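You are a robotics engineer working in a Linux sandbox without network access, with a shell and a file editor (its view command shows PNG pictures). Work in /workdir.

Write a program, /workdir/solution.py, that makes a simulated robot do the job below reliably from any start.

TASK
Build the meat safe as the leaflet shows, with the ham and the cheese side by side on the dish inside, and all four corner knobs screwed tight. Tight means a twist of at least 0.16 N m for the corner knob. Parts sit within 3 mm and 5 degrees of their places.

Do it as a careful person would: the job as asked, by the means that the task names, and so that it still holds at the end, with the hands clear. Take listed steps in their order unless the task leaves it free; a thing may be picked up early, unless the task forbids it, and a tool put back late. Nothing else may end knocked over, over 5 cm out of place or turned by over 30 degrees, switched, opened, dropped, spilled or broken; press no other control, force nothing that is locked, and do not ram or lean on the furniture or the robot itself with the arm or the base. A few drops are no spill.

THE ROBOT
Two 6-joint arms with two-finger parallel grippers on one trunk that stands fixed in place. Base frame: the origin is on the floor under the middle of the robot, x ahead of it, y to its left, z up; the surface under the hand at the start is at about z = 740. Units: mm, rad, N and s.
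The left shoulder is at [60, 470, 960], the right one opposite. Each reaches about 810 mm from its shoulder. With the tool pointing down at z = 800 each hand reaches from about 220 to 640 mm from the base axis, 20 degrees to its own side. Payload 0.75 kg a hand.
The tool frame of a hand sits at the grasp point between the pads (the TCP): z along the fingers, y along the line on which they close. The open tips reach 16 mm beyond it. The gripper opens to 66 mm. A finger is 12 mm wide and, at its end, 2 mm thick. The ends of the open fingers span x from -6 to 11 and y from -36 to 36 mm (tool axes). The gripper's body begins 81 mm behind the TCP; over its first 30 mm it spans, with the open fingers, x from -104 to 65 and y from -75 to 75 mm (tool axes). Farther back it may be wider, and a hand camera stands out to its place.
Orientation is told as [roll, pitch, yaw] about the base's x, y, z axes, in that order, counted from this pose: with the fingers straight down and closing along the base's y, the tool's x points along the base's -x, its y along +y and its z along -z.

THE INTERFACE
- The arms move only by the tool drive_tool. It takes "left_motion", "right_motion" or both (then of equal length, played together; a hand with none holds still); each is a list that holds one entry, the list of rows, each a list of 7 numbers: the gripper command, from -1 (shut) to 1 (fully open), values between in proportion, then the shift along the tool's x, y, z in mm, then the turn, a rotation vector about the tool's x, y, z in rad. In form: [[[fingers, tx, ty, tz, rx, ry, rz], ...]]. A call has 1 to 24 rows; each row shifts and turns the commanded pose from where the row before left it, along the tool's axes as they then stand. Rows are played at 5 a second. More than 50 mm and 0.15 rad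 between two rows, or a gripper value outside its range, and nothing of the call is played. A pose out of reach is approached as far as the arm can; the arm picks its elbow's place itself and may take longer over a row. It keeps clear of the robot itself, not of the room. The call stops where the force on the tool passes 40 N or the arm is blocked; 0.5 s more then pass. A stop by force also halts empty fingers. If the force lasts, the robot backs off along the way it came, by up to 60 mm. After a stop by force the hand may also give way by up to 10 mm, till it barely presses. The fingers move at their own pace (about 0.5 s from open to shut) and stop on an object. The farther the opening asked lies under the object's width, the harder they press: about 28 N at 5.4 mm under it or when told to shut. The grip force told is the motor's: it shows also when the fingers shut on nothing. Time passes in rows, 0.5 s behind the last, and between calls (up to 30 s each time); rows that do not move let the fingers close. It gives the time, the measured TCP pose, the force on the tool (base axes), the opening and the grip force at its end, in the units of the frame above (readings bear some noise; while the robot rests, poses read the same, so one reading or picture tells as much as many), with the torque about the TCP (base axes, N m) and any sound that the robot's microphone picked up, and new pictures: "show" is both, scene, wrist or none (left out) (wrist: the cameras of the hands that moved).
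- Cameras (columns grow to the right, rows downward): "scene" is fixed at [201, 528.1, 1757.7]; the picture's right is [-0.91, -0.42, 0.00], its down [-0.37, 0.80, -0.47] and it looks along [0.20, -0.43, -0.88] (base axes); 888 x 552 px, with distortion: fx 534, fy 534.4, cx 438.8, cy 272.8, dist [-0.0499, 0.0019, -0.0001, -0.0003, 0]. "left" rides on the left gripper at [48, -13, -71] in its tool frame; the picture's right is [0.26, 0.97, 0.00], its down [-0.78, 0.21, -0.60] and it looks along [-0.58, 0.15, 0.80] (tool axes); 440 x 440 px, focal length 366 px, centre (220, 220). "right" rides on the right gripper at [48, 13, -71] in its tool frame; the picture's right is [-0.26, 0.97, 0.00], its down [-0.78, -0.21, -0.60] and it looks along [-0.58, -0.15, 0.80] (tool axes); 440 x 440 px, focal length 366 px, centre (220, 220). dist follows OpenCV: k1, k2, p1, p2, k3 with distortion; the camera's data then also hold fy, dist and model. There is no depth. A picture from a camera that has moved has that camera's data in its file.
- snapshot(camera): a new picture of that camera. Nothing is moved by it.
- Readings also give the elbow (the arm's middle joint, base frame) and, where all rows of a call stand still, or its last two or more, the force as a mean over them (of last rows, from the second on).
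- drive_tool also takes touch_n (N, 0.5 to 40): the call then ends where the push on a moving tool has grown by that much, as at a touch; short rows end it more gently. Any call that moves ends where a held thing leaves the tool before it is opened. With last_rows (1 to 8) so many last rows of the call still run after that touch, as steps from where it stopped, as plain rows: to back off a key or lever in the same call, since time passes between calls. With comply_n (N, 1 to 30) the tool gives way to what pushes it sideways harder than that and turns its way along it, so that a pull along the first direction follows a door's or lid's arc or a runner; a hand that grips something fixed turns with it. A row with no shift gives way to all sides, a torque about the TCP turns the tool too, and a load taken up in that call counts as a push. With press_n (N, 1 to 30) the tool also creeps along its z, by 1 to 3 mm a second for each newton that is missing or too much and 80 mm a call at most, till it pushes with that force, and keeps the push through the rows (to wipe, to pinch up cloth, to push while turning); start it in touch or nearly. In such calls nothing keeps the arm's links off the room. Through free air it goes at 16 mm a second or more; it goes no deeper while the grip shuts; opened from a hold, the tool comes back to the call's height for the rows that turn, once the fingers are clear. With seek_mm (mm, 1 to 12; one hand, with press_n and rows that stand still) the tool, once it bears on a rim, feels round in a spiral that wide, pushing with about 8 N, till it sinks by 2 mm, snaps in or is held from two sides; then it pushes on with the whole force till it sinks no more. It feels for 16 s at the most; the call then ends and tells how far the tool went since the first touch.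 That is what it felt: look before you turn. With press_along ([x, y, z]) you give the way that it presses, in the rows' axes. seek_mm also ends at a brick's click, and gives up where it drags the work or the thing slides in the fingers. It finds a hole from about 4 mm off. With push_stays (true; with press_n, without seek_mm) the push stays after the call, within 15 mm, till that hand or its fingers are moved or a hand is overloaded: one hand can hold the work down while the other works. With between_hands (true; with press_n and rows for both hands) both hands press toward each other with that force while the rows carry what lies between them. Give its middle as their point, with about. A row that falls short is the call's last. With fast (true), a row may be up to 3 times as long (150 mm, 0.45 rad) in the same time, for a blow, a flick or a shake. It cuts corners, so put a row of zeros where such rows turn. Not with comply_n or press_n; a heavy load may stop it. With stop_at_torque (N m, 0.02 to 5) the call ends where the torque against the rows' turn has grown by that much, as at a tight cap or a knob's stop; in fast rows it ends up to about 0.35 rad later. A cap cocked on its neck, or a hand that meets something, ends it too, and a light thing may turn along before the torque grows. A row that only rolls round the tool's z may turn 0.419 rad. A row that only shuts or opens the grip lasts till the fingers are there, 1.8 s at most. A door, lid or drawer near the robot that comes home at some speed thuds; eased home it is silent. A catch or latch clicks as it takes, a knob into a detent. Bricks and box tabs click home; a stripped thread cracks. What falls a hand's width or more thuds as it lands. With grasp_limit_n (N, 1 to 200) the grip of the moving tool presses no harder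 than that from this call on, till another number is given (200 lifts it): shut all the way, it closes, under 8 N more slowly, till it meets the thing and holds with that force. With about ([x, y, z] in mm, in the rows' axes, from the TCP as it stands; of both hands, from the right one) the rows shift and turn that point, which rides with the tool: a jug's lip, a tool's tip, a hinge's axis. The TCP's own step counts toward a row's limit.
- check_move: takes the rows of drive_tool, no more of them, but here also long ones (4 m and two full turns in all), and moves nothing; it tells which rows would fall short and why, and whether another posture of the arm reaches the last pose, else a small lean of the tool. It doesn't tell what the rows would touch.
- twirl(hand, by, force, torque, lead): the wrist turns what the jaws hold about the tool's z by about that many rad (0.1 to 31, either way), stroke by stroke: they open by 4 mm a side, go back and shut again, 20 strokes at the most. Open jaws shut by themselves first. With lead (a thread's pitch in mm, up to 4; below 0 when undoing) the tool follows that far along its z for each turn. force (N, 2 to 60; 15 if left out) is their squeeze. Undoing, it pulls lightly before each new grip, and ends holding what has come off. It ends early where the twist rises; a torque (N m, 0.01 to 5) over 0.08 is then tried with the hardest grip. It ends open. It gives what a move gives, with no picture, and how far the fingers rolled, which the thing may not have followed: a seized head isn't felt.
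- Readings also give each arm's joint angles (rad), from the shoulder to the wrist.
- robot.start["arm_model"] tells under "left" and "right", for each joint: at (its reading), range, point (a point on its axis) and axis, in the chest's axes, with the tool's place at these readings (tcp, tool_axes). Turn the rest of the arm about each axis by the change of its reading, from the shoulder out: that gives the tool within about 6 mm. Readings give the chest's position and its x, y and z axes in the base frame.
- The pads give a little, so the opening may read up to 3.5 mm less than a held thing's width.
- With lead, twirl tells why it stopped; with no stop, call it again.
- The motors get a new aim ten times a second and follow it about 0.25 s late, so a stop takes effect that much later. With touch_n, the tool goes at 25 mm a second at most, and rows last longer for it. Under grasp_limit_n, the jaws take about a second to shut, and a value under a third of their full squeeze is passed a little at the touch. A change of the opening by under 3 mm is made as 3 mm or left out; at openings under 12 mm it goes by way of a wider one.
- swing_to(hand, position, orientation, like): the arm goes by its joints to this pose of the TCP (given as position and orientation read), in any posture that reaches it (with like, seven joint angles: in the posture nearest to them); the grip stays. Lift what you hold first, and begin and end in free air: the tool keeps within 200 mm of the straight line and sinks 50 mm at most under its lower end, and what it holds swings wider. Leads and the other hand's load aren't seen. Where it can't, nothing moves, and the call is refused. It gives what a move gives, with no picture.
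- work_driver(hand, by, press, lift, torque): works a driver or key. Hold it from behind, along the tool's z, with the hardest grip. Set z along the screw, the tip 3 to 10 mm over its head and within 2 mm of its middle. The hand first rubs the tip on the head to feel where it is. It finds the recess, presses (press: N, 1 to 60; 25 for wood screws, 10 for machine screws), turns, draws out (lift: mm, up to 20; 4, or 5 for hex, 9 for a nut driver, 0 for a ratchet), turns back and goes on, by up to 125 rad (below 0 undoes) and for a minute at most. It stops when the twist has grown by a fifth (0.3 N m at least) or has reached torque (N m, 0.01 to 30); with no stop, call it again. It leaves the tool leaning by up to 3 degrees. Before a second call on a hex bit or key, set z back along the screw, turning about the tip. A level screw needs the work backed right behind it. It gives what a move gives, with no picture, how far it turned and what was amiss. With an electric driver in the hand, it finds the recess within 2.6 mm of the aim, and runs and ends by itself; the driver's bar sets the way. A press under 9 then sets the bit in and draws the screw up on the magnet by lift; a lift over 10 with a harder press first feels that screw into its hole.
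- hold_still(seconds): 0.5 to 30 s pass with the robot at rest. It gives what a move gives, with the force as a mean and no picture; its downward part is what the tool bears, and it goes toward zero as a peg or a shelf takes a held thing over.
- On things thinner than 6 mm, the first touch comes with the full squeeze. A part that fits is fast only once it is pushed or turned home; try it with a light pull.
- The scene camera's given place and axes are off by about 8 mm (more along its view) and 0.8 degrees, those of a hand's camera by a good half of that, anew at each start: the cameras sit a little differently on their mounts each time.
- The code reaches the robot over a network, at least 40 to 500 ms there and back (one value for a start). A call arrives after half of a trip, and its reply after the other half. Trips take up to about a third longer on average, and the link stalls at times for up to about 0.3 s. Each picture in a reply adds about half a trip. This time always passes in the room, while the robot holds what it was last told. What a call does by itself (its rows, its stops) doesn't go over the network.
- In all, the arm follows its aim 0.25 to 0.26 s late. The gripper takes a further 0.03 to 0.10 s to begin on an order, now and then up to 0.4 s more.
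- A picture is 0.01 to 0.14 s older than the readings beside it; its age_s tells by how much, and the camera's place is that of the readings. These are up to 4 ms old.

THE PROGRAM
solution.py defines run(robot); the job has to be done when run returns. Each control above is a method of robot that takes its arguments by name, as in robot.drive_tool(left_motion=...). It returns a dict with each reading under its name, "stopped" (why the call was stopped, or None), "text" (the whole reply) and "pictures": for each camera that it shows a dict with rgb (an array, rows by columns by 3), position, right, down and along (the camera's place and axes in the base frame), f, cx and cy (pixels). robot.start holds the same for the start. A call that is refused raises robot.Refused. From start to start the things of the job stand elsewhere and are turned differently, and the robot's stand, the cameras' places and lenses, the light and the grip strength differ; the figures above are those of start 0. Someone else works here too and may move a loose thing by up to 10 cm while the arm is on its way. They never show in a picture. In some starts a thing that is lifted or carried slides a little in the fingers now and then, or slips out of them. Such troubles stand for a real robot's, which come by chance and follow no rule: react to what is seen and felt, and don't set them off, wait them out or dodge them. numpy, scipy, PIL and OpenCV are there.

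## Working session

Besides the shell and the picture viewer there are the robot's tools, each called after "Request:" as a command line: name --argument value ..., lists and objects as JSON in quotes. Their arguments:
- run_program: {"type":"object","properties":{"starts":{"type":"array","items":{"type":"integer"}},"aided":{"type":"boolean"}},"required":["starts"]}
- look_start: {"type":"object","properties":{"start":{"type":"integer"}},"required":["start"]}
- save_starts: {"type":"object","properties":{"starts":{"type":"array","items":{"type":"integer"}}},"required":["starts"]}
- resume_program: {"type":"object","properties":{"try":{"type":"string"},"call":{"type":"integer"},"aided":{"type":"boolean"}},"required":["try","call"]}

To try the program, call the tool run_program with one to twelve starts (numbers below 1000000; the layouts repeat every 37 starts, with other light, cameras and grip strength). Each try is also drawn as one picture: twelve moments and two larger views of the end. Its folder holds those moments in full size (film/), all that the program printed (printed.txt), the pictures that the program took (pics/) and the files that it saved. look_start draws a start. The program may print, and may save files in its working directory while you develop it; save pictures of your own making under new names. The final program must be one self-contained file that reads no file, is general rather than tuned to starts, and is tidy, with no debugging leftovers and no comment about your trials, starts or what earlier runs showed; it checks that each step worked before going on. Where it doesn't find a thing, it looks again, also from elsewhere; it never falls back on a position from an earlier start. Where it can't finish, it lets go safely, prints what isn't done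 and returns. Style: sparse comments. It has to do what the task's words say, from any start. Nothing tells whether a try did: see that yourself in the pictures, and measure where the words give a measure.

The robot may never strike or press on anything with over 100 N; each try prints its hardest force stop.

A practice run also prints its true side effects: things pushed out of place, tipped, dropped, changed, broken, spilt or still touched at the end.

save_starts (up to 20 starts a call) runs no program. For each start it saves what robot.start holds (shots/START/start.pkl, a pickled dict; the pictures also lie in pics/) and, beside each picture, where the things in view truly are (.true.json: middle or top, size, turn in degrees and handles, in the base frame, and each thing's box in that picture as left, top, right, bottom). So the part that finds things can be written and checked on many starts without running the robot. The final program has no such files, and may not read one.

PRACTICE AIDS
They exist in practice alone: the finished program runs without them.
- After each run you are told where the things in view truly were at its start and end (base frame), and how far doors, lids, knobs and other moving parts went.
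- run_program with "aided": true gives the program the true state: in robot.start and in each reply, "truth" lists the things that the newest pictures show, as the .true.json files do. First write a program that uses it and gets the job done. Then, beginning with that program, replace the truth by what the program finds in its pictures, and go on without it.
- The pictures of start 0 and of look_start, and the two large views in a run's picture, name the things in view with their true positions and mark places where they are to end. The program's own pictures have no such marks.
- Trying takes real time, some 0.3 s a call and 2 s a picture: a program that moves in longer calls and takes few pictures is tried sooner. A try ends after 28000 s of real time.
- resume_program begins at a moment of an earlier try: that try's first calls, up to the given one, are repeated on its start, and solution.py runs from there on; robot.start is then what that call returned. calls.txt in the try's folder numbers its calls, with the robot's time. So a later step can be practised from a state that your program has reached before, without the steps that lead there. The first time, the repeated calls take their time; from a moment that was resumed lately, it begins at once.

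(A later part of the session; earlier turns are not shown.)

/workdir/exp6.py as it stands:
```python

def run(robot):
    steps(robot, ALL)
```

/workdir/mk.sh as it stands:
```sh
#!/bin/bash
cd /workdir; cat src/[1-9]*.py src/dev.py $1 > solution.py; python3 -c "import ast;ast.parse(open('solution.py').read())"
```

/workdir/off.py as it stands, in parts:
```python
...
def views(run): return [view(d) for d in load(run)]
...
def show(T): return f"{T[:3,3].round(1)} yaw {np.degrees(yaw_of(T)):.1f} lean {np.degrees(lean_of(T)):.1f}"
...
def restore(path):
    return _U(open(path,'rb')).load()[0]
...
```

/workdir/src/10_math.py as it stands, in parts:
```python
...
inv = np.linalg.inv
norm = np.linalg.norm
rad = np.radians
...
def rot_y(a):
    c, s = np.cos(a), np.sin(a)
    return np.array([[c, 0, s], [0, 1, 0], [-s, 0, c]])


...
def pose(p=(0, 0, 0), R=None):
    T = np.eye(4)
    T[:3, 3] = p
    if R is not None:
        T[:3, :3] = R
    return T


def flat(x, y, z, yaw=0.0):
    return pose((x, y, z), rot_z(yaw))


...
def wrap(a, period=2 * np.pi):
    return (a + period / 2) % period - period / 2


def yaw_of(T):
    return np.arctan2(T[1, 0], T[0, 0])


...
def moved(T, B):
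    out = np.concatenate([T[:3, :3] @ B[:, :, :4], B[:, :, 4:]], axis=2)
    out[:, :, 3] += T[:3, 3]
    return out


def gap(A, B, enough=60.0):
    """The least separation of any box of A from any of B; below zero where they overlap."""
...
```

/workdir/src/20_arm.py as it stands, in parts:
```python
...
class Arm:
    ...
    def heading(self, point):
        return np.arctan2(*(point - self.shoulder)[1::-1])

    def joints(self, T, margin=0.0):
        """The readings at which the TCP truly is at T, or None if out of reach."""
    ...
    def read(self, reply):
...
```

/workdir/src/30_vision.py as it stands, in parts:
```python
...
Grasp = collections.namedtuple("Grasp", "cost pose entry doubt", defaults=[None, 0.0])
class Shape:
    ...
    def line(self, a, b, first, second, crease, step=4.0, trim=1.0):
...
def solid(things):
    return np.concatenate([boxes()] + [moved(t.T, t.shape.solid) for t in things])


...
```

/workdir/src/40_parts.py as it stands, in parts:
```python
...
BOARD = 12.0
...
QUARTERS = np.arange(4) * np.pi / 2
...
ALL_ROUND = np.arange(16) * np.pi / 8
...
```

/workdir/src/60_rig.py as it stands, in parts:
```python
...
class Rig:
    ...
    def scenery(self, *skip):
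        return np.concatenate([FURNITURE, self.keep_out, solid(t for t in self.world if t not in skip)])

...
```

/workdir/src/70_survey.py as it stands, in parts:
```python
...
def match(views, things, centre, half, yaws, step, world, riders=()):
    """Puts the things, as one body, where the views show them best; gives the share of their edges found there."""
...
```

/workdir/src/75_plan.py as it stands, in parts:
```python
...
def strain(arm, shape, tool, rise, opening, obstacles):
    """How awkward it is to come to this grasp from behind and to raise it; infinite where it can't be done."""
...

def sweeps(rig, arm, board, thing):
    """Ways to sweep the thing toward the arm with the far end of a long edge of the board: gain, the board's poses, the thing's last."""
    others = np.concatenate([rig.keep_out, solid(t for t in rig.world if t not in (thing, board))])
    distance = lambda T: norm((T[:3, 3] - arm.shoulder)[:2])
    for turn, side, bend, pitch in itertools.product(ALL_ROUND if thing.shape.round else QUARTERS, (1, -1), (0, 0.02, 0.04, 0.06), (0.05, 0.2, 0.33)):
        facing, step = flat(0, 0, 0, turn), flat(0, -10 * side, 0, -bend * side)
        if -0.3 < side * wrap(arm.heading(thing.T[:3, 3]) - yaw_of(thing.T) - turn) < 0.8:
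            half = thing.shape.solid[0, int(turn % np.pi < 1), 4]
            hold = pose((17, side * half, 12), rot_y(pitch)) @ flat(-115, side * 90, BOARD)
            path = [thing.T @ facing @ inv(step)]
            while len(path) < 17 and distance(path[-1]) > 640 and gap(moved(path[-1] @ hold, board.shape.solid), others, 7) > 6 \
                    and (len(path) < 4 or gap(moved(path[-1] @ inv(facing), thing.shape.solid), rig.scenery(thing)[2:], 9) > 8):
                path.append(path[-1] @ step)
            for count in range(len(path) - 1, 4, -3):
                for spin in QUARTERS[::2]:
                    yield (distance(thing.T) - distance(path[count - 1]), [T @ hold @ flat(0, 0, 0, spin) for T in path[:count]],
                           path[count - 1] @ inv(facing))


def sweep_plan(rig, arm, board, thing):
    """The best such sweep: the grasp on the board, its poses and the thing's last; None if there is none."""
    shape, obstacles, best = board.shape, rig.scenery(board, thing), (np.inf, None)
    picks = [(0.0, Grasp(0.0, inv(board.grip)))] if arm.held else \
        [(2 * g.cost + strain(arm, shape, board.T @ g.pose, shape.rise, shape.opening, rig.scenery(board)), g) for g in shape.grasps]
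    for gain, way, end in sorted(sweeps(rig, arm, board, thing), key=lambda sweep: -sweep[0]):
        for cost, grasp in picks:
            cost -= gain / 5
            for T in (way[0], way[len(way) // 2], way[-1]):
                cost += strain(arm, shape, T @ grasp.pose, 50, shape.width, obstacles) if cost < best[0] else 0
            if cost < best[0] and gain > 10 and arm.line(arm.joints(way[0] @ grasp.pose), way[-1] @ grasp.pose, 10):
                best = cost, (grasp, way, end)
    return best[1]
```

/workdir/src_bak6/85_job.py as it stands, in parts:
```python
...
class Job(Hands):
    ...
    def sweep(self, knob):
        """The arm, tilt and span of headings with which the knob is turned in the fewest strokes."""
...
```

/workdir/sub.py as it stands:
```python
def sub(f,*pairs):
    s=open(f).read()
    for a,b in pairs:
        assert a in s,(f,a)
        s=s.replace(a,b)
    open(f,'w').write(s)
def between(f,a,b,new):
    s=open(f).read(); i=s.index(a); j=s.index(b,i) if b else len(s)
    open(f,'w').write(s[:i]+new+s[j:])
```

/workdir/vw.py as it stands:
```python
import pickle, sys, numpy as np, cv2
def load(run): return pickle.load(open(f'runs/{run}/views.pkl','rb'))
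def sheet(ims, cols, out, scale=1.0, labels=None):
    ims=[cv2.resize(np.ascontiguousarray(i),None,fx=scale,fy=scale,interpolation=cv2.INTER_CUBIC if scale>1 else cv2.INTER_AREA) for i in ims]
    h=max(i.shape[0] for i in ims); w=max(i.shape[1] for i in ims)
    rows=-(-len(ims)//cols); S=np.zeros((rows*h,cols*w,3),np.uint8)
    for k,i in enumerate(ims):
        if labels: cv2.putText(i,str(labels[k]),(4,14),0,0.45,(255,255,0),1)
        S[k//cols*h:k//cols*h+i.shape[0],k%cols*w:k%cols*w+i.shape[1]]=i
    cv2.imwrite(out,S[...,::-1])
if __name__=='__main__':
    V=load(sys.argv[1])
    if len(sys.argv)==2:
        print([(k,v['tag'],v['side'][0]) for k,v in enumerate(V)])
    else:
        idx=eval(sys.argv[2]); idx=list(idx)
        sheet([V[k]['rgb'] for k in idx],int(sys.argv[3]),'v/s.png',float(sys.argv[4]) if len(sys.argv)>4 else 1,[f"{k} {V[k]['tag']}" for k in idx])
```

```bash
cd /workdir; cut -c1-260 runs/042_start17/log.txt
```

```text
PLAN cheese right 0.5 tilt 28 [ 0.  0. 27.]   to [ 426.96 -163.68  740.01] call 223
   refind cheese [0] share 0.96 of 45 moved [-0.51  0.17  0.76  0.    0.   -0.3 ]
   refind cheese [0, 1] share 0.69 of 48 moved [ 0.06 -0.02  0.16  0.    0.   -1.02]
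   refind cheese [0, 1, 2] share 0.69 of 48 moved [ 0.12 -0.01 -0.08  0.   -0.   -1.53]
   shut 53.8 miss [-0.52 -0.15  1.83  0.09  0.13  0.41]
   study cheese [3] share 0.91 of 34 moved [-1.4  -0.12  1.8  -0.16  1.25  0.11]
   study cheese [4, 5, 6] share 0.73 of 117 moved [ 1.28  0.46 -1.21 -0.01 -0.45  0.04]
   try 0 9:+0.1(0.4) 6:-0.3(1.4) 5:-1.1(0.5) 0:+0.5(0.9) [0.6 0.  0.8]
   study cheese [7, 8] share 0.66 of 71 moved [ 0.85 -0.29 -0.41  0.02 -0.04  0.02]
   sits? across 1.4 up 0.3 turn 0.3
   study cheese [9, 10] share 0.78 of 96 moved [-0.89  0.31  0.96  0.03 -0.04 -0.08]
   sits? across 0.7 up 1.2 turn 0.4
SWEEP IN [-56.3 -71.3   7. ] tilt 0.6999999999999998 [541.4  66.1 800.6] yaw 18.5 lean 18.9 [605.9   1.6 800.6] yaw -6.7 lean 18.9 [ 678.3 -134.8  740. ] yaw -6.7 lean 0.0
   refind top frame [11] share 1.00 of 82 moved [ 1.01 -1.15 -0.25  0.   -0.    0.01]
   refind top frame [11, 12] share 1.00 of 88 moved [ 0.09  0.03 -0.18 -0.    0.   -0.02]
   refind top frame [11, 12, 13] share 0.96 of 93 moved [ 0.04 -0.12 -0.05 -0.   -0.   -0.  ]
   shut 36.4 miss [-0.03 -0.68 -0.94 -0.12  0.2  -0.19]
   study top frame [14] share 0.84 of 63 moved [-0.35  0.32 -0.46  0.41  0.21  0.06]
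   study top frame [15] share 0.51 of 66 moved [ 0.29 -0.01 -0.31 -0.03  0.23  0.03]
PLAN top frame right 0.8 tilt 40 [-56.43 -71.6    7.1 ]   to [ 428.31 -162.68  751.53] call 288
   study top frame [16, 17, 18] share 0.93 of 446 moved [ 0.44  0.8  -0.04 -0.23  0.18 -0.17]
   try 0 9:-0.0(1.3) 6:-1.8(1.1) 5:-0.8(0.5) 0:+0.5(3.6) [-3.7 -0.4  1. ]
   study top frame [19, 20] share 0.96 of 248 moved [ 0.42 -0.42 -0.01 -0.03  0.05 -0.08]
   sits? across 3.7 up 0.9 turn 0.3
   study top frame [21, 22] share 0.93 of 246 moved [-0.02  0.16 -0.11 -0.02  0.13 -0.1 ]
   try 1 9:+1.8(2.2) 6:-0.5(2.1) 5:-1.9(4.2) 4:-0.9(2.6) 4:+0.2(0.9) 0:+0.6(0.9) [-2.5 -0.8  0.3]
   study top frame [23, 24] share 0.95 of 246 moved [ 0.15 -0.03 -0.    0.01  0.01 -0.04]
   sits? across 0.4 up 1.0 turn 0.3
   study top frame [25, 26] share 0.98 of 287 moved [ 0.08 -0.26 -0.46  0.02  0.07 -0.  ]
   sits? across 0.6 up 0.4 turn 0.3
   find ham 0 0 [ 678.3 -134.8  740. ] yaw -6.7 lean 0.0
   find ham 1 0 [ 678.3 -134.8  740. ] yaw -6.7 lean 0.0
   find ham 2 0.78 [ 678.4 -129.8  739.9] yaw -6.6 lean 0.0
   located ham [ 678.4 -129.8  739.9] yaw -6.6 lean 0.0
PLAN ham right 7.6 tilt 41 [-2.45  0.   31.4 ] lean  to [-15.   0.   0.] call 326
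   refind ham [29] share 0.79 of 38 moved [-0.76 -3.48  0.53 -0.   -0.    0.34]
   refind ham [29, 30] share 0.81 of 43 moved [-0.33 -0.6   0.05 -0.   -0.   -0.54]
   refind ham [29, 30, 31] share 0.67 of 46 moved [ 0.24  2.71 -0.5  -0.   -0.    0.12]
   shut 55.9 miss [-0.47 -0.87  0.71  0.04  0.09  0.07]
   STOP 340 drive_tool stopped in row 3 (right hand): the held thing left the tool; the commanded pose is now the measured one
TROUBLE right arm stopped: stopped in row 3 (right hand): the held thing left the tool; the commanded pose is now the measured one
   find ham 0 0 [ 680.1 -131.2  740. ] yaw -6.6 lean 0.0
   find ham 1 0 [ 680.1 -131.2  740. ] yaw -6.6 lean 0.0
   find ham 2 0.82 [ 692.  -131.8  740. ] yaw -9.9 lean 0.0
   located ham [ 692.  -131.8  740. ] yaw -9.9 lean 0.0
PLAN ham right 8.7 tilt 35 [-2.89  0.54 31.55] lean  to [-15.   0.   0.] call 349
   refind ham [34] share 0.88 of 42 moved [-0.7  -1.03 -0.07 -0.   -0.   -0.14]
   refind ham [34, 35] share 0.82 of 44 moved [-0.03  0.11 -0.07 -0.   -0.   -0.09]
   refind ham [34, 35, 36] share 0.78 of 45 moved [ 0.11  0.22 -0.01 -0.   -0.    0.07]
   shut 58.0 miss [-0.71  0.24  0.72 -0.28 -0.04  0.07]
   STOP 362 drive_tool stopped in row 3 (right hand): the held thing left the tool; the commanded pose is now the measured one
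TROUBLE right arm stopped: stopped in row 3 (right hand): the held thing left the tool; the commanded pose is now the measured one
   find ham 0 0 [ 693.5 -131.5  740. ] yaw -15.2 lean 0.0
   find ham 1 0 [ 693.5 -131.5  740. ] yaw -15.2 lean 0.0
   find ham 2 0.79 [ 700.8 -133.9  740. ] yaw -16.6 lean 0.0
   located ham [ 700.8 -133.9  740. ] yaw -16.6 lean 0.0
PLAN ham right 9.1 tilt 41 [-2.96  0.54 31.4 ] lean  to [-15.   0.   0.] call 370
   refind ham [39] share 0.82 of 39 moved [-0.56 -1.76  0.17 -0.   -0.   -0.34]
   refind ham [39, 40] share 0.83 of 42 moved [-0.11  0.66 -0.26 -0.   -0.   -0.29]
   refind ham [39, 40, 41] share 0.76 of 45 moved [ 0.01  0.68 -0.08 -0.   -0.   -0.12]
   shut 57.5 miss [-2.88  0.46  1.07  0.39 -0.02  0.18]
   study ham [42] share 0.86 of 36 moved [ 0.43  0.95  8.23 -1.62 -0.4   0.81]
PLAN ham right 4.0 tilt 41 [-4.07 -1.32 39.07]   to [-15.   0.   0.] call 384
   study ham [43, 44, 45] share 0.66 of 105 moved [ 0.72  1.14  1.05  0.2  -1.67 -1.13] base 152/177 [-0.73  0.21  0.08]
   try 0 9:+1.5(1.5) 6:-2.7(1.5) 5:-0.7(0.5) 0:-1.2(0.4) [ 1.5 -0.4  1. ]
   study ham [46, 47] share 0.78 of 51 moved [ 0.71 -0.6  -0.02  0.17 -0.   -0.26] base 96/115 [ 0.12  0.38 -0.15]
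   sits? across 1.6 up -1.1 turn 0.3
   study ham [48, 49] share 0.82 of 66 moved [-0.44 -0.71  0.31 -0.1  -0.3   0.05] base 163/172 [0.03 0.11 0.08]
   sits? across 1.7 up -0.7 turn 0.4
PLAN ham left 0.6 tilt 11 [ 0.  0. 29.]   to [35.  0.  0.] call 407
   refind ham [50] share 0.70 of 44 moved [-0.78 -0.07  0.45 -0.    0.    0.59]
   refind ham [50, 51] share 0.72 of 46 moved [-0.   -0.33  0.05 -0.    0.   -0.4 ]
   refind ham [50, 51, 52] share 0.75 of 44 moved [ 0.02  0.23 -0.24  0.    0.   -0.06]
   shut 48.9 miss [-0.35 -1.07 -1.75  0.02 -0.02  0.01]
   study ham [53] share 0.79 of 43 moved [ 0.55 -0.15  1.19 -0.42 -1.58  0.59]
   study ham [54, 55, 56] share 0.67 of 119 moved [-1.19  0.33 -2.13  0.06  1.65 -0.17] base 172/203 [ 0.37 -0.55 -0.07]
   try 0 9:-0.5(0.5) 6:+0.1(1.0) 5:+1.5(2.1) 4:+0.8(0.5) 0:+0.5(1.5) [0.3 1.5 2.6]
   study ham [57, 58] share 0.80 of 45 moved [ 0.3   0.76 -1.12 -0.1  -0.28 -0.02] base 86/116 [ 0.08 -0.33 -0.04]
   sits? across 1.0 up -0.3 turn 0.5
   study ham [59, 60] share 0.67 of 79 moved [ 0.66 -0.27  0.05  0.24 -0.15  0.36] base 135/165 [-0.3   0.19  0.09]
   sits? across 1.0 up -0.3 turn 0.6
CHECKPOINT set_ham call 444 cpu 37
PLAN cheese right 0.6 tilt 28 [ 0.  0. 27.]   to [-35.5   0.    0. ] call 444
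   refind cheese [61] share 0.98 of 45 moved [-0.45 -0.42 -0.91  0.   -0.   -0.29]
   refind cheese [61, 62] share 0.90 of 48 moved [-0.29  0.12 -0.13  0.   -0.   -0.84]
   refind cheese [61, 62, 63] share 0.79 of 48 moved [-0.02 -0.01  0.07  0.    0.   -1.14]
   shut 54.3 miss [-0.79  0.39 -2.97  0.07  0.5   0.5 ]
   study cheese [64] share 0.78 of 35 moved [-1.18 -0.36  2.13  0.02 -0.01 -0.02]
   study cheese [65, 66, 67] share 0.69 of 113 moved [ 1.13  0.45 -3.85 -0.04  0.02  0.  ] base 156/177 [-0.35  0.36  0.01]
   try 0 9:+2.5(3.7) 6:+0.6(2.7) 5:-0.1(1.1) 4:+0.9(1.0) 4:-0.7(1.3) 4:-1.6(2.4) 4:+0.0(0.8) 0:+2.1(0.8) -2:+4.0(1.1) [-2.3 -6.9  2.7]
   study cheese [68, 69] share 0.93 of 45 moved [-0.42 -0.06 -2.16 -0.14  0.19  0.01] base 90/106 [-0.26 -0.05 -0.08]
   sits? across 1.6 up 0.1 turn 0.5
   study cheese [70, 71] share 0.89 of 57 moved [ 0.27 -0.27 -0.32 -0.02  0.07  0.01] base 143/160 [0.64 0.2  0.11]
   sits? across 0.9 up -0.2 turn 0.6
CHECKPOINT set_cheese call 487 cpu 40
```

View /workdir/runs/042_start17/film.png

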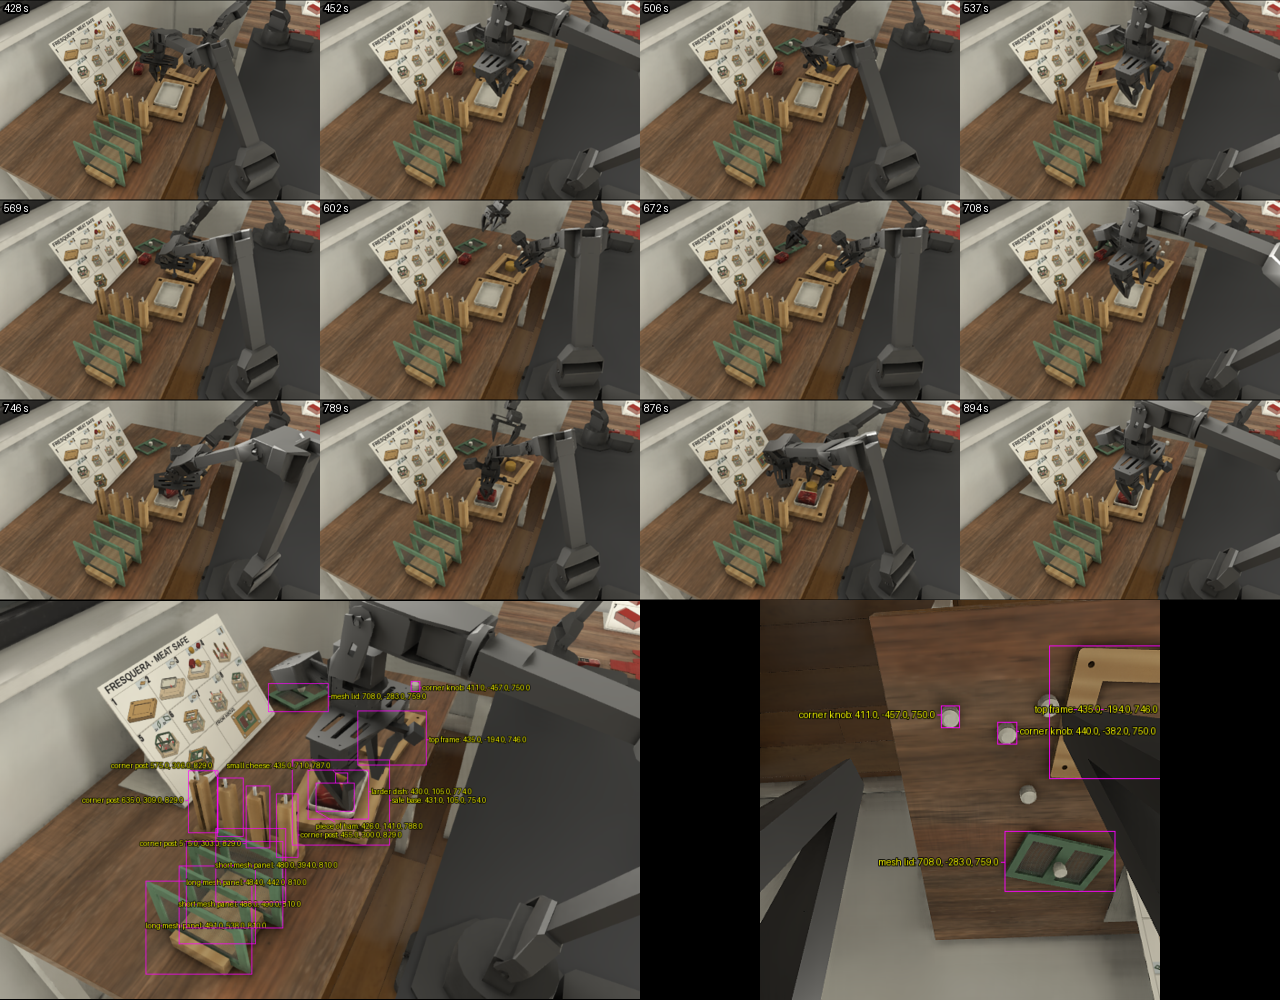

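```bash
cd /workdir; python3 vw.py 042_start17 "[25,26,27,32,37,50,61,62,63,64,65,70]" 4 0.7
```

```text
(no output)
```

View /workdir/v/s.png

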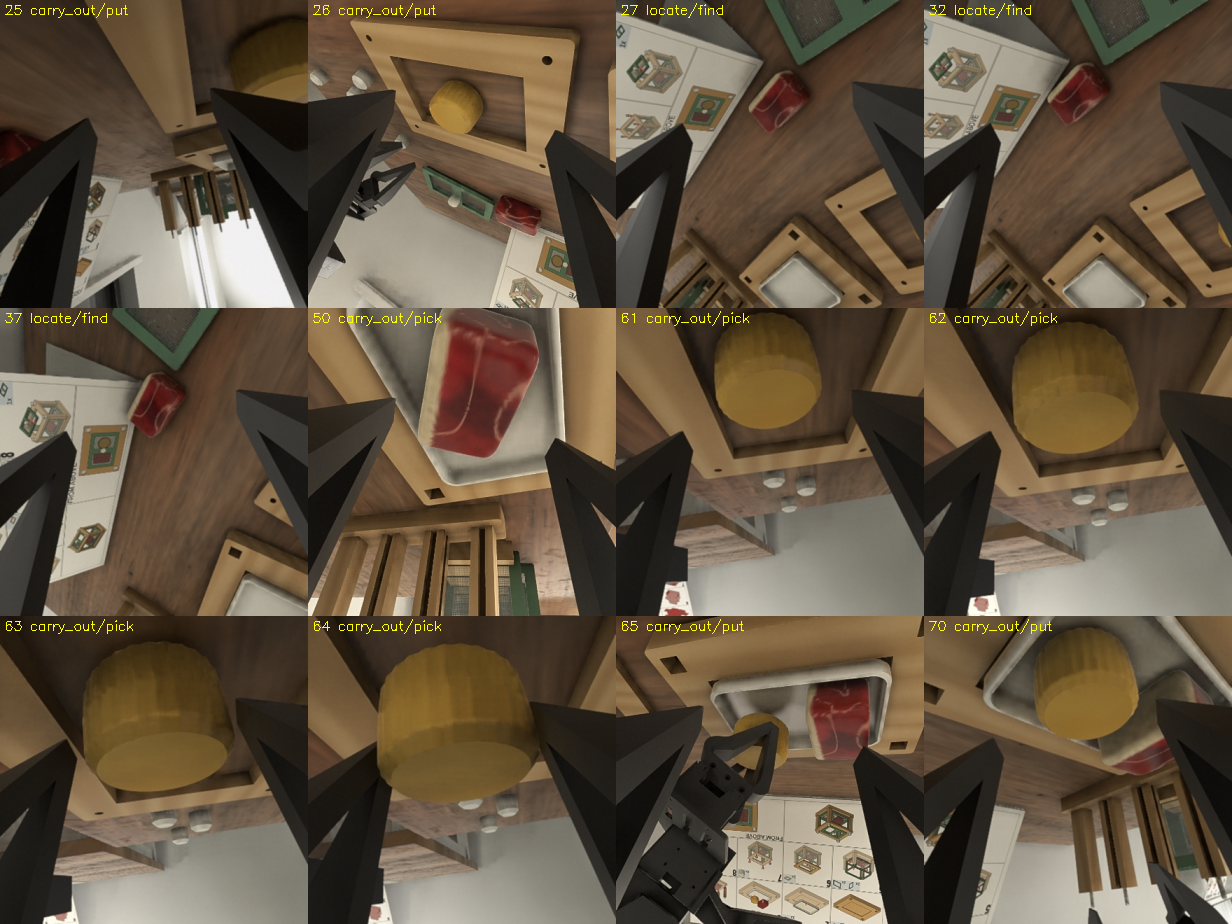

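```bash
cd /workdir; cat > e15.py <<'EOF'
from off import *
V = views('042_start17'); j = restore('runs/042_start17/ck_set_cheese.pkl')
T0 = j.frame.T.copy()
for i in (24, 26, 27, 28, 32, 33, 37, 38, 43, 44, 54, 55, 61, 63, 64, 65, 66):
    j.frame.T = T0
    s = match([V[i]], [j.frame], T0[:2, 3], 50, rad(np.arange(-6, 7, 3)), 5, [])
    print(i, V[i].d['tag'], round(s, 2), j.frame.shown, show(j.frame.T))
EOF
python3 e15.py
```

```text
24 carry_out/put 0.9 57 [ 429.5 -162.4  751.7] yaw 83.8 lean 0.2
26 carry_out/put 0.97 168 [ 428.1 -163.3  751.7] yaw 83.9 lean 0.2
27 locate/find 1.0 97 [ 429.6 -164.   751.7] yaw 83.7 lean 0.2
28 locate/find 1.0 14 [ 428.9 -167.9  751.7] yaw 84.0 lean 0.2
32 locate/find 1.0 100 [ 429.5 -163.8  751.7] yaw 83.7 lean 0.2
33 locate/find 1.0 18 [ 428.1 -177.8  751.7] yaw 84.0 lean 0.2
37 locate/find 0.5 35 [ 451.3 -166.3  751.7] yaw 84.9 lean 0.2
38 locate/find 0.92 12 [ 428.2 -177.8  751.7] yaw 83.9 lean 0.2
43 carry_out/put 0.78 85 [ 429.5 -161.2  751.6] yaw 84.2 lean 0.2
44 carry_out/put 0.91 41 [ 430.1 -169.   751.6] yaw 84.4 lean 0.2
54 carry_out/put 0.0 0 [ 428.9 -162.9  751.7] yaw 83.9 lean 0.2
55 carry_out/put 0.08 0 [ 453.9 -113.   751.7] yaw 81.1 lean 0.2
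61 carry_out/pick 1.0 116 [ 440.7 -191.5  751.7] yaw 84.8 lean 0.2
63 carry_out/pick 0.97 75 [ 440.5 -191.5  751.7] yaw 84.8 lean 0.2
64 carry_out/pick 0.37 75 [ 443.6 -156.2  751.7] yaw 84.9 lean 0.2
65 carry_out/put 1.0 12 [ 413.8 -189.1  751.7] yaw 84.7 lean 0.2
66 carry_out/put 1.0 164 [ 440.  -189.7  751.6] yaw 84.7 lean 0.2
```

```bash
cd /workdir; python3 - <<'EOF'
from sub import sub, between
s = open('src/75_plan.py').read()
i = s.index('def sweeps(')
s = s[:i] + '''def sweeps(rig, arm, board, thing):
    """Ways to sweep the thing toward the arm with the far end of a long edge of the board: the board's poses, and the thing's last."""
    others = np.concatenate([rig.keep_out, solid(t for t in rig.world if t not in (thing, board))])
    turns = ALL_ROUND if thing.shape.round else QUARTERS
    for turn, side, bend, pitch in itertools.product(turns, (1, -1), (0, 0.02, 0.04, 0.06, 0.09, 0.12), (0.05, 0.2, 0.33)):
        facing, step = flat(0, 0, 0, turn), flat(0, -10 * side, 0, -bend * side)
        if -0.3 < side * wrap(arm.heading(thing.T[:3, 3]) - yaw_of(thing.T) - turn) < 0.8:
            half = thing.shape.solid[0, int(turn % np.pi < 1), 4]
            hold = pose((17, side * half, 12), rot_y(pitch)) @ flat(-115, side * 90, BOARD)
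            path = [thing.T @ facing @ inv(step)]
            while len(path) < 17 and len(path) * bend < 1.1 and gap(moved(path[-1] @ hold, board.shape.solid), others, 7) > 6 \\
                    and (len(path) < 4 or gap(moved(path[-1] @ inv(facing), thing.shape.solid), rig.scenery(thing)[2:], 9) > 8):
                path.append(path[-1] @ step)
            for count, spin in itertools.product(range(len(path) - 1, 4, -3), QUARTERS[::2]):
                yield [T @ hold @ flat(0, 0, 0, spin) for T in path[:count]], path[count - 1] @ inv(facing)


def sweep_plan(rig, arm, board, thing):
    """The sweep after which the thing is easiest to take: the grasp on the board, its poses and the thing's last; or None."""
    obstacles, best = rig.scenery(board, thing), (np.inf, None)

    def taking(shape, T, limit):
        for grasp in (g for g in shape.grasps if g.cost < limit):
            limit = min(limit, grasp.cost + strain(arm, shape, T @ grasp.entry, shape.rise, shape.opening, obstacles))
        return limit

    shape, distance = board.shape, lambda T: norm((T[:3, 3] - arm.shoulder)[:2])
    picks = [(0.0, Grasp(0.0, inv(board.grip)))] if arm.held else \\
        [(2 * g.cost + strain(arm, shape, board.T @ g.pose, shape.rise, shape.opening, rig.scenery(board)), g) for g in shape.grasps]
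    for way, end in sorted(sweeps(rig, arm, board, thing), key=lambda sweep: distance(sweep[1])):
        rest = 3 * taking(thing.shape, end, 15) + distance(end) / 20
        for cost, grasp in picks:
            cost += rest
            for T in (way[0], way[len(way) // 2], way[-1]):
                cost += strain(arm, shape, T @ grasp.pose, 50, shape.width, obstacles) if cost < best[0] else 0
            if cost < best[0] and distance(end) < distance(thing.T) - 10 and arm.line(arm.joints(way[0] @ grasp.pose), way[-1] @ grasp.pose, 10):
                best = cost, (grasp, way, end)
    return best[1]
'''
open('src/75_plan.py','w').write(s)
EOF
time python3 e8.py "[('030_start17','ham',(0,0,0)),('030_start17','ham',(10,10,-20)),('030_start17','ham',(0,-20,30)),('036_start111','ham',(20,20,0)),('036_start111','ham',(20,20,30))]"
```

```text
ham [668.2 -36.  740. ] yaw 16.2 lean 0.0 747 gap 30
   sweep [-56.3 -71.3   7. ] tilt 0.70 12 [541.4  66.1 800.6] yaw 18.5 lean 18.9 -> [ 678.3 -134.8  740. ] yaw -6.7 lean 0.0 703 2
   plan r+42L 7.5
ham [678.2 -26.  740. ] yaw -3.8 lean 0.0 761 gap 27
   no sweep 20
ham [668.2 -56.  740. ] yaw 46.2 lean 0.0 736 gap 20
   no sweep 0
ham [665.6 -52.4 740. ] yaw -4.1 lean 0.0 736 gap 27
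   plan r+47L 12.8
ham [665.6 -52.4 740. ] yaw 25.9 lean 0.0 736 gap 17
   sweep [-28.15 -71.3    7.  ] tilt 0.70 14 [523.4  26.8 800.6] yaw 28.2 lean 18.9 -> [ 693. -168.  740.] yaw -1.6 lean 0.0 701 4
   plan r+30L 7.8
real	0m56.482s
user	0m56.575s
sys	0m0.072s
```

```bash
cd /workdir; cp -r src src_bak7; ./mk.sh exp6.py
```

```text
(no output)
```

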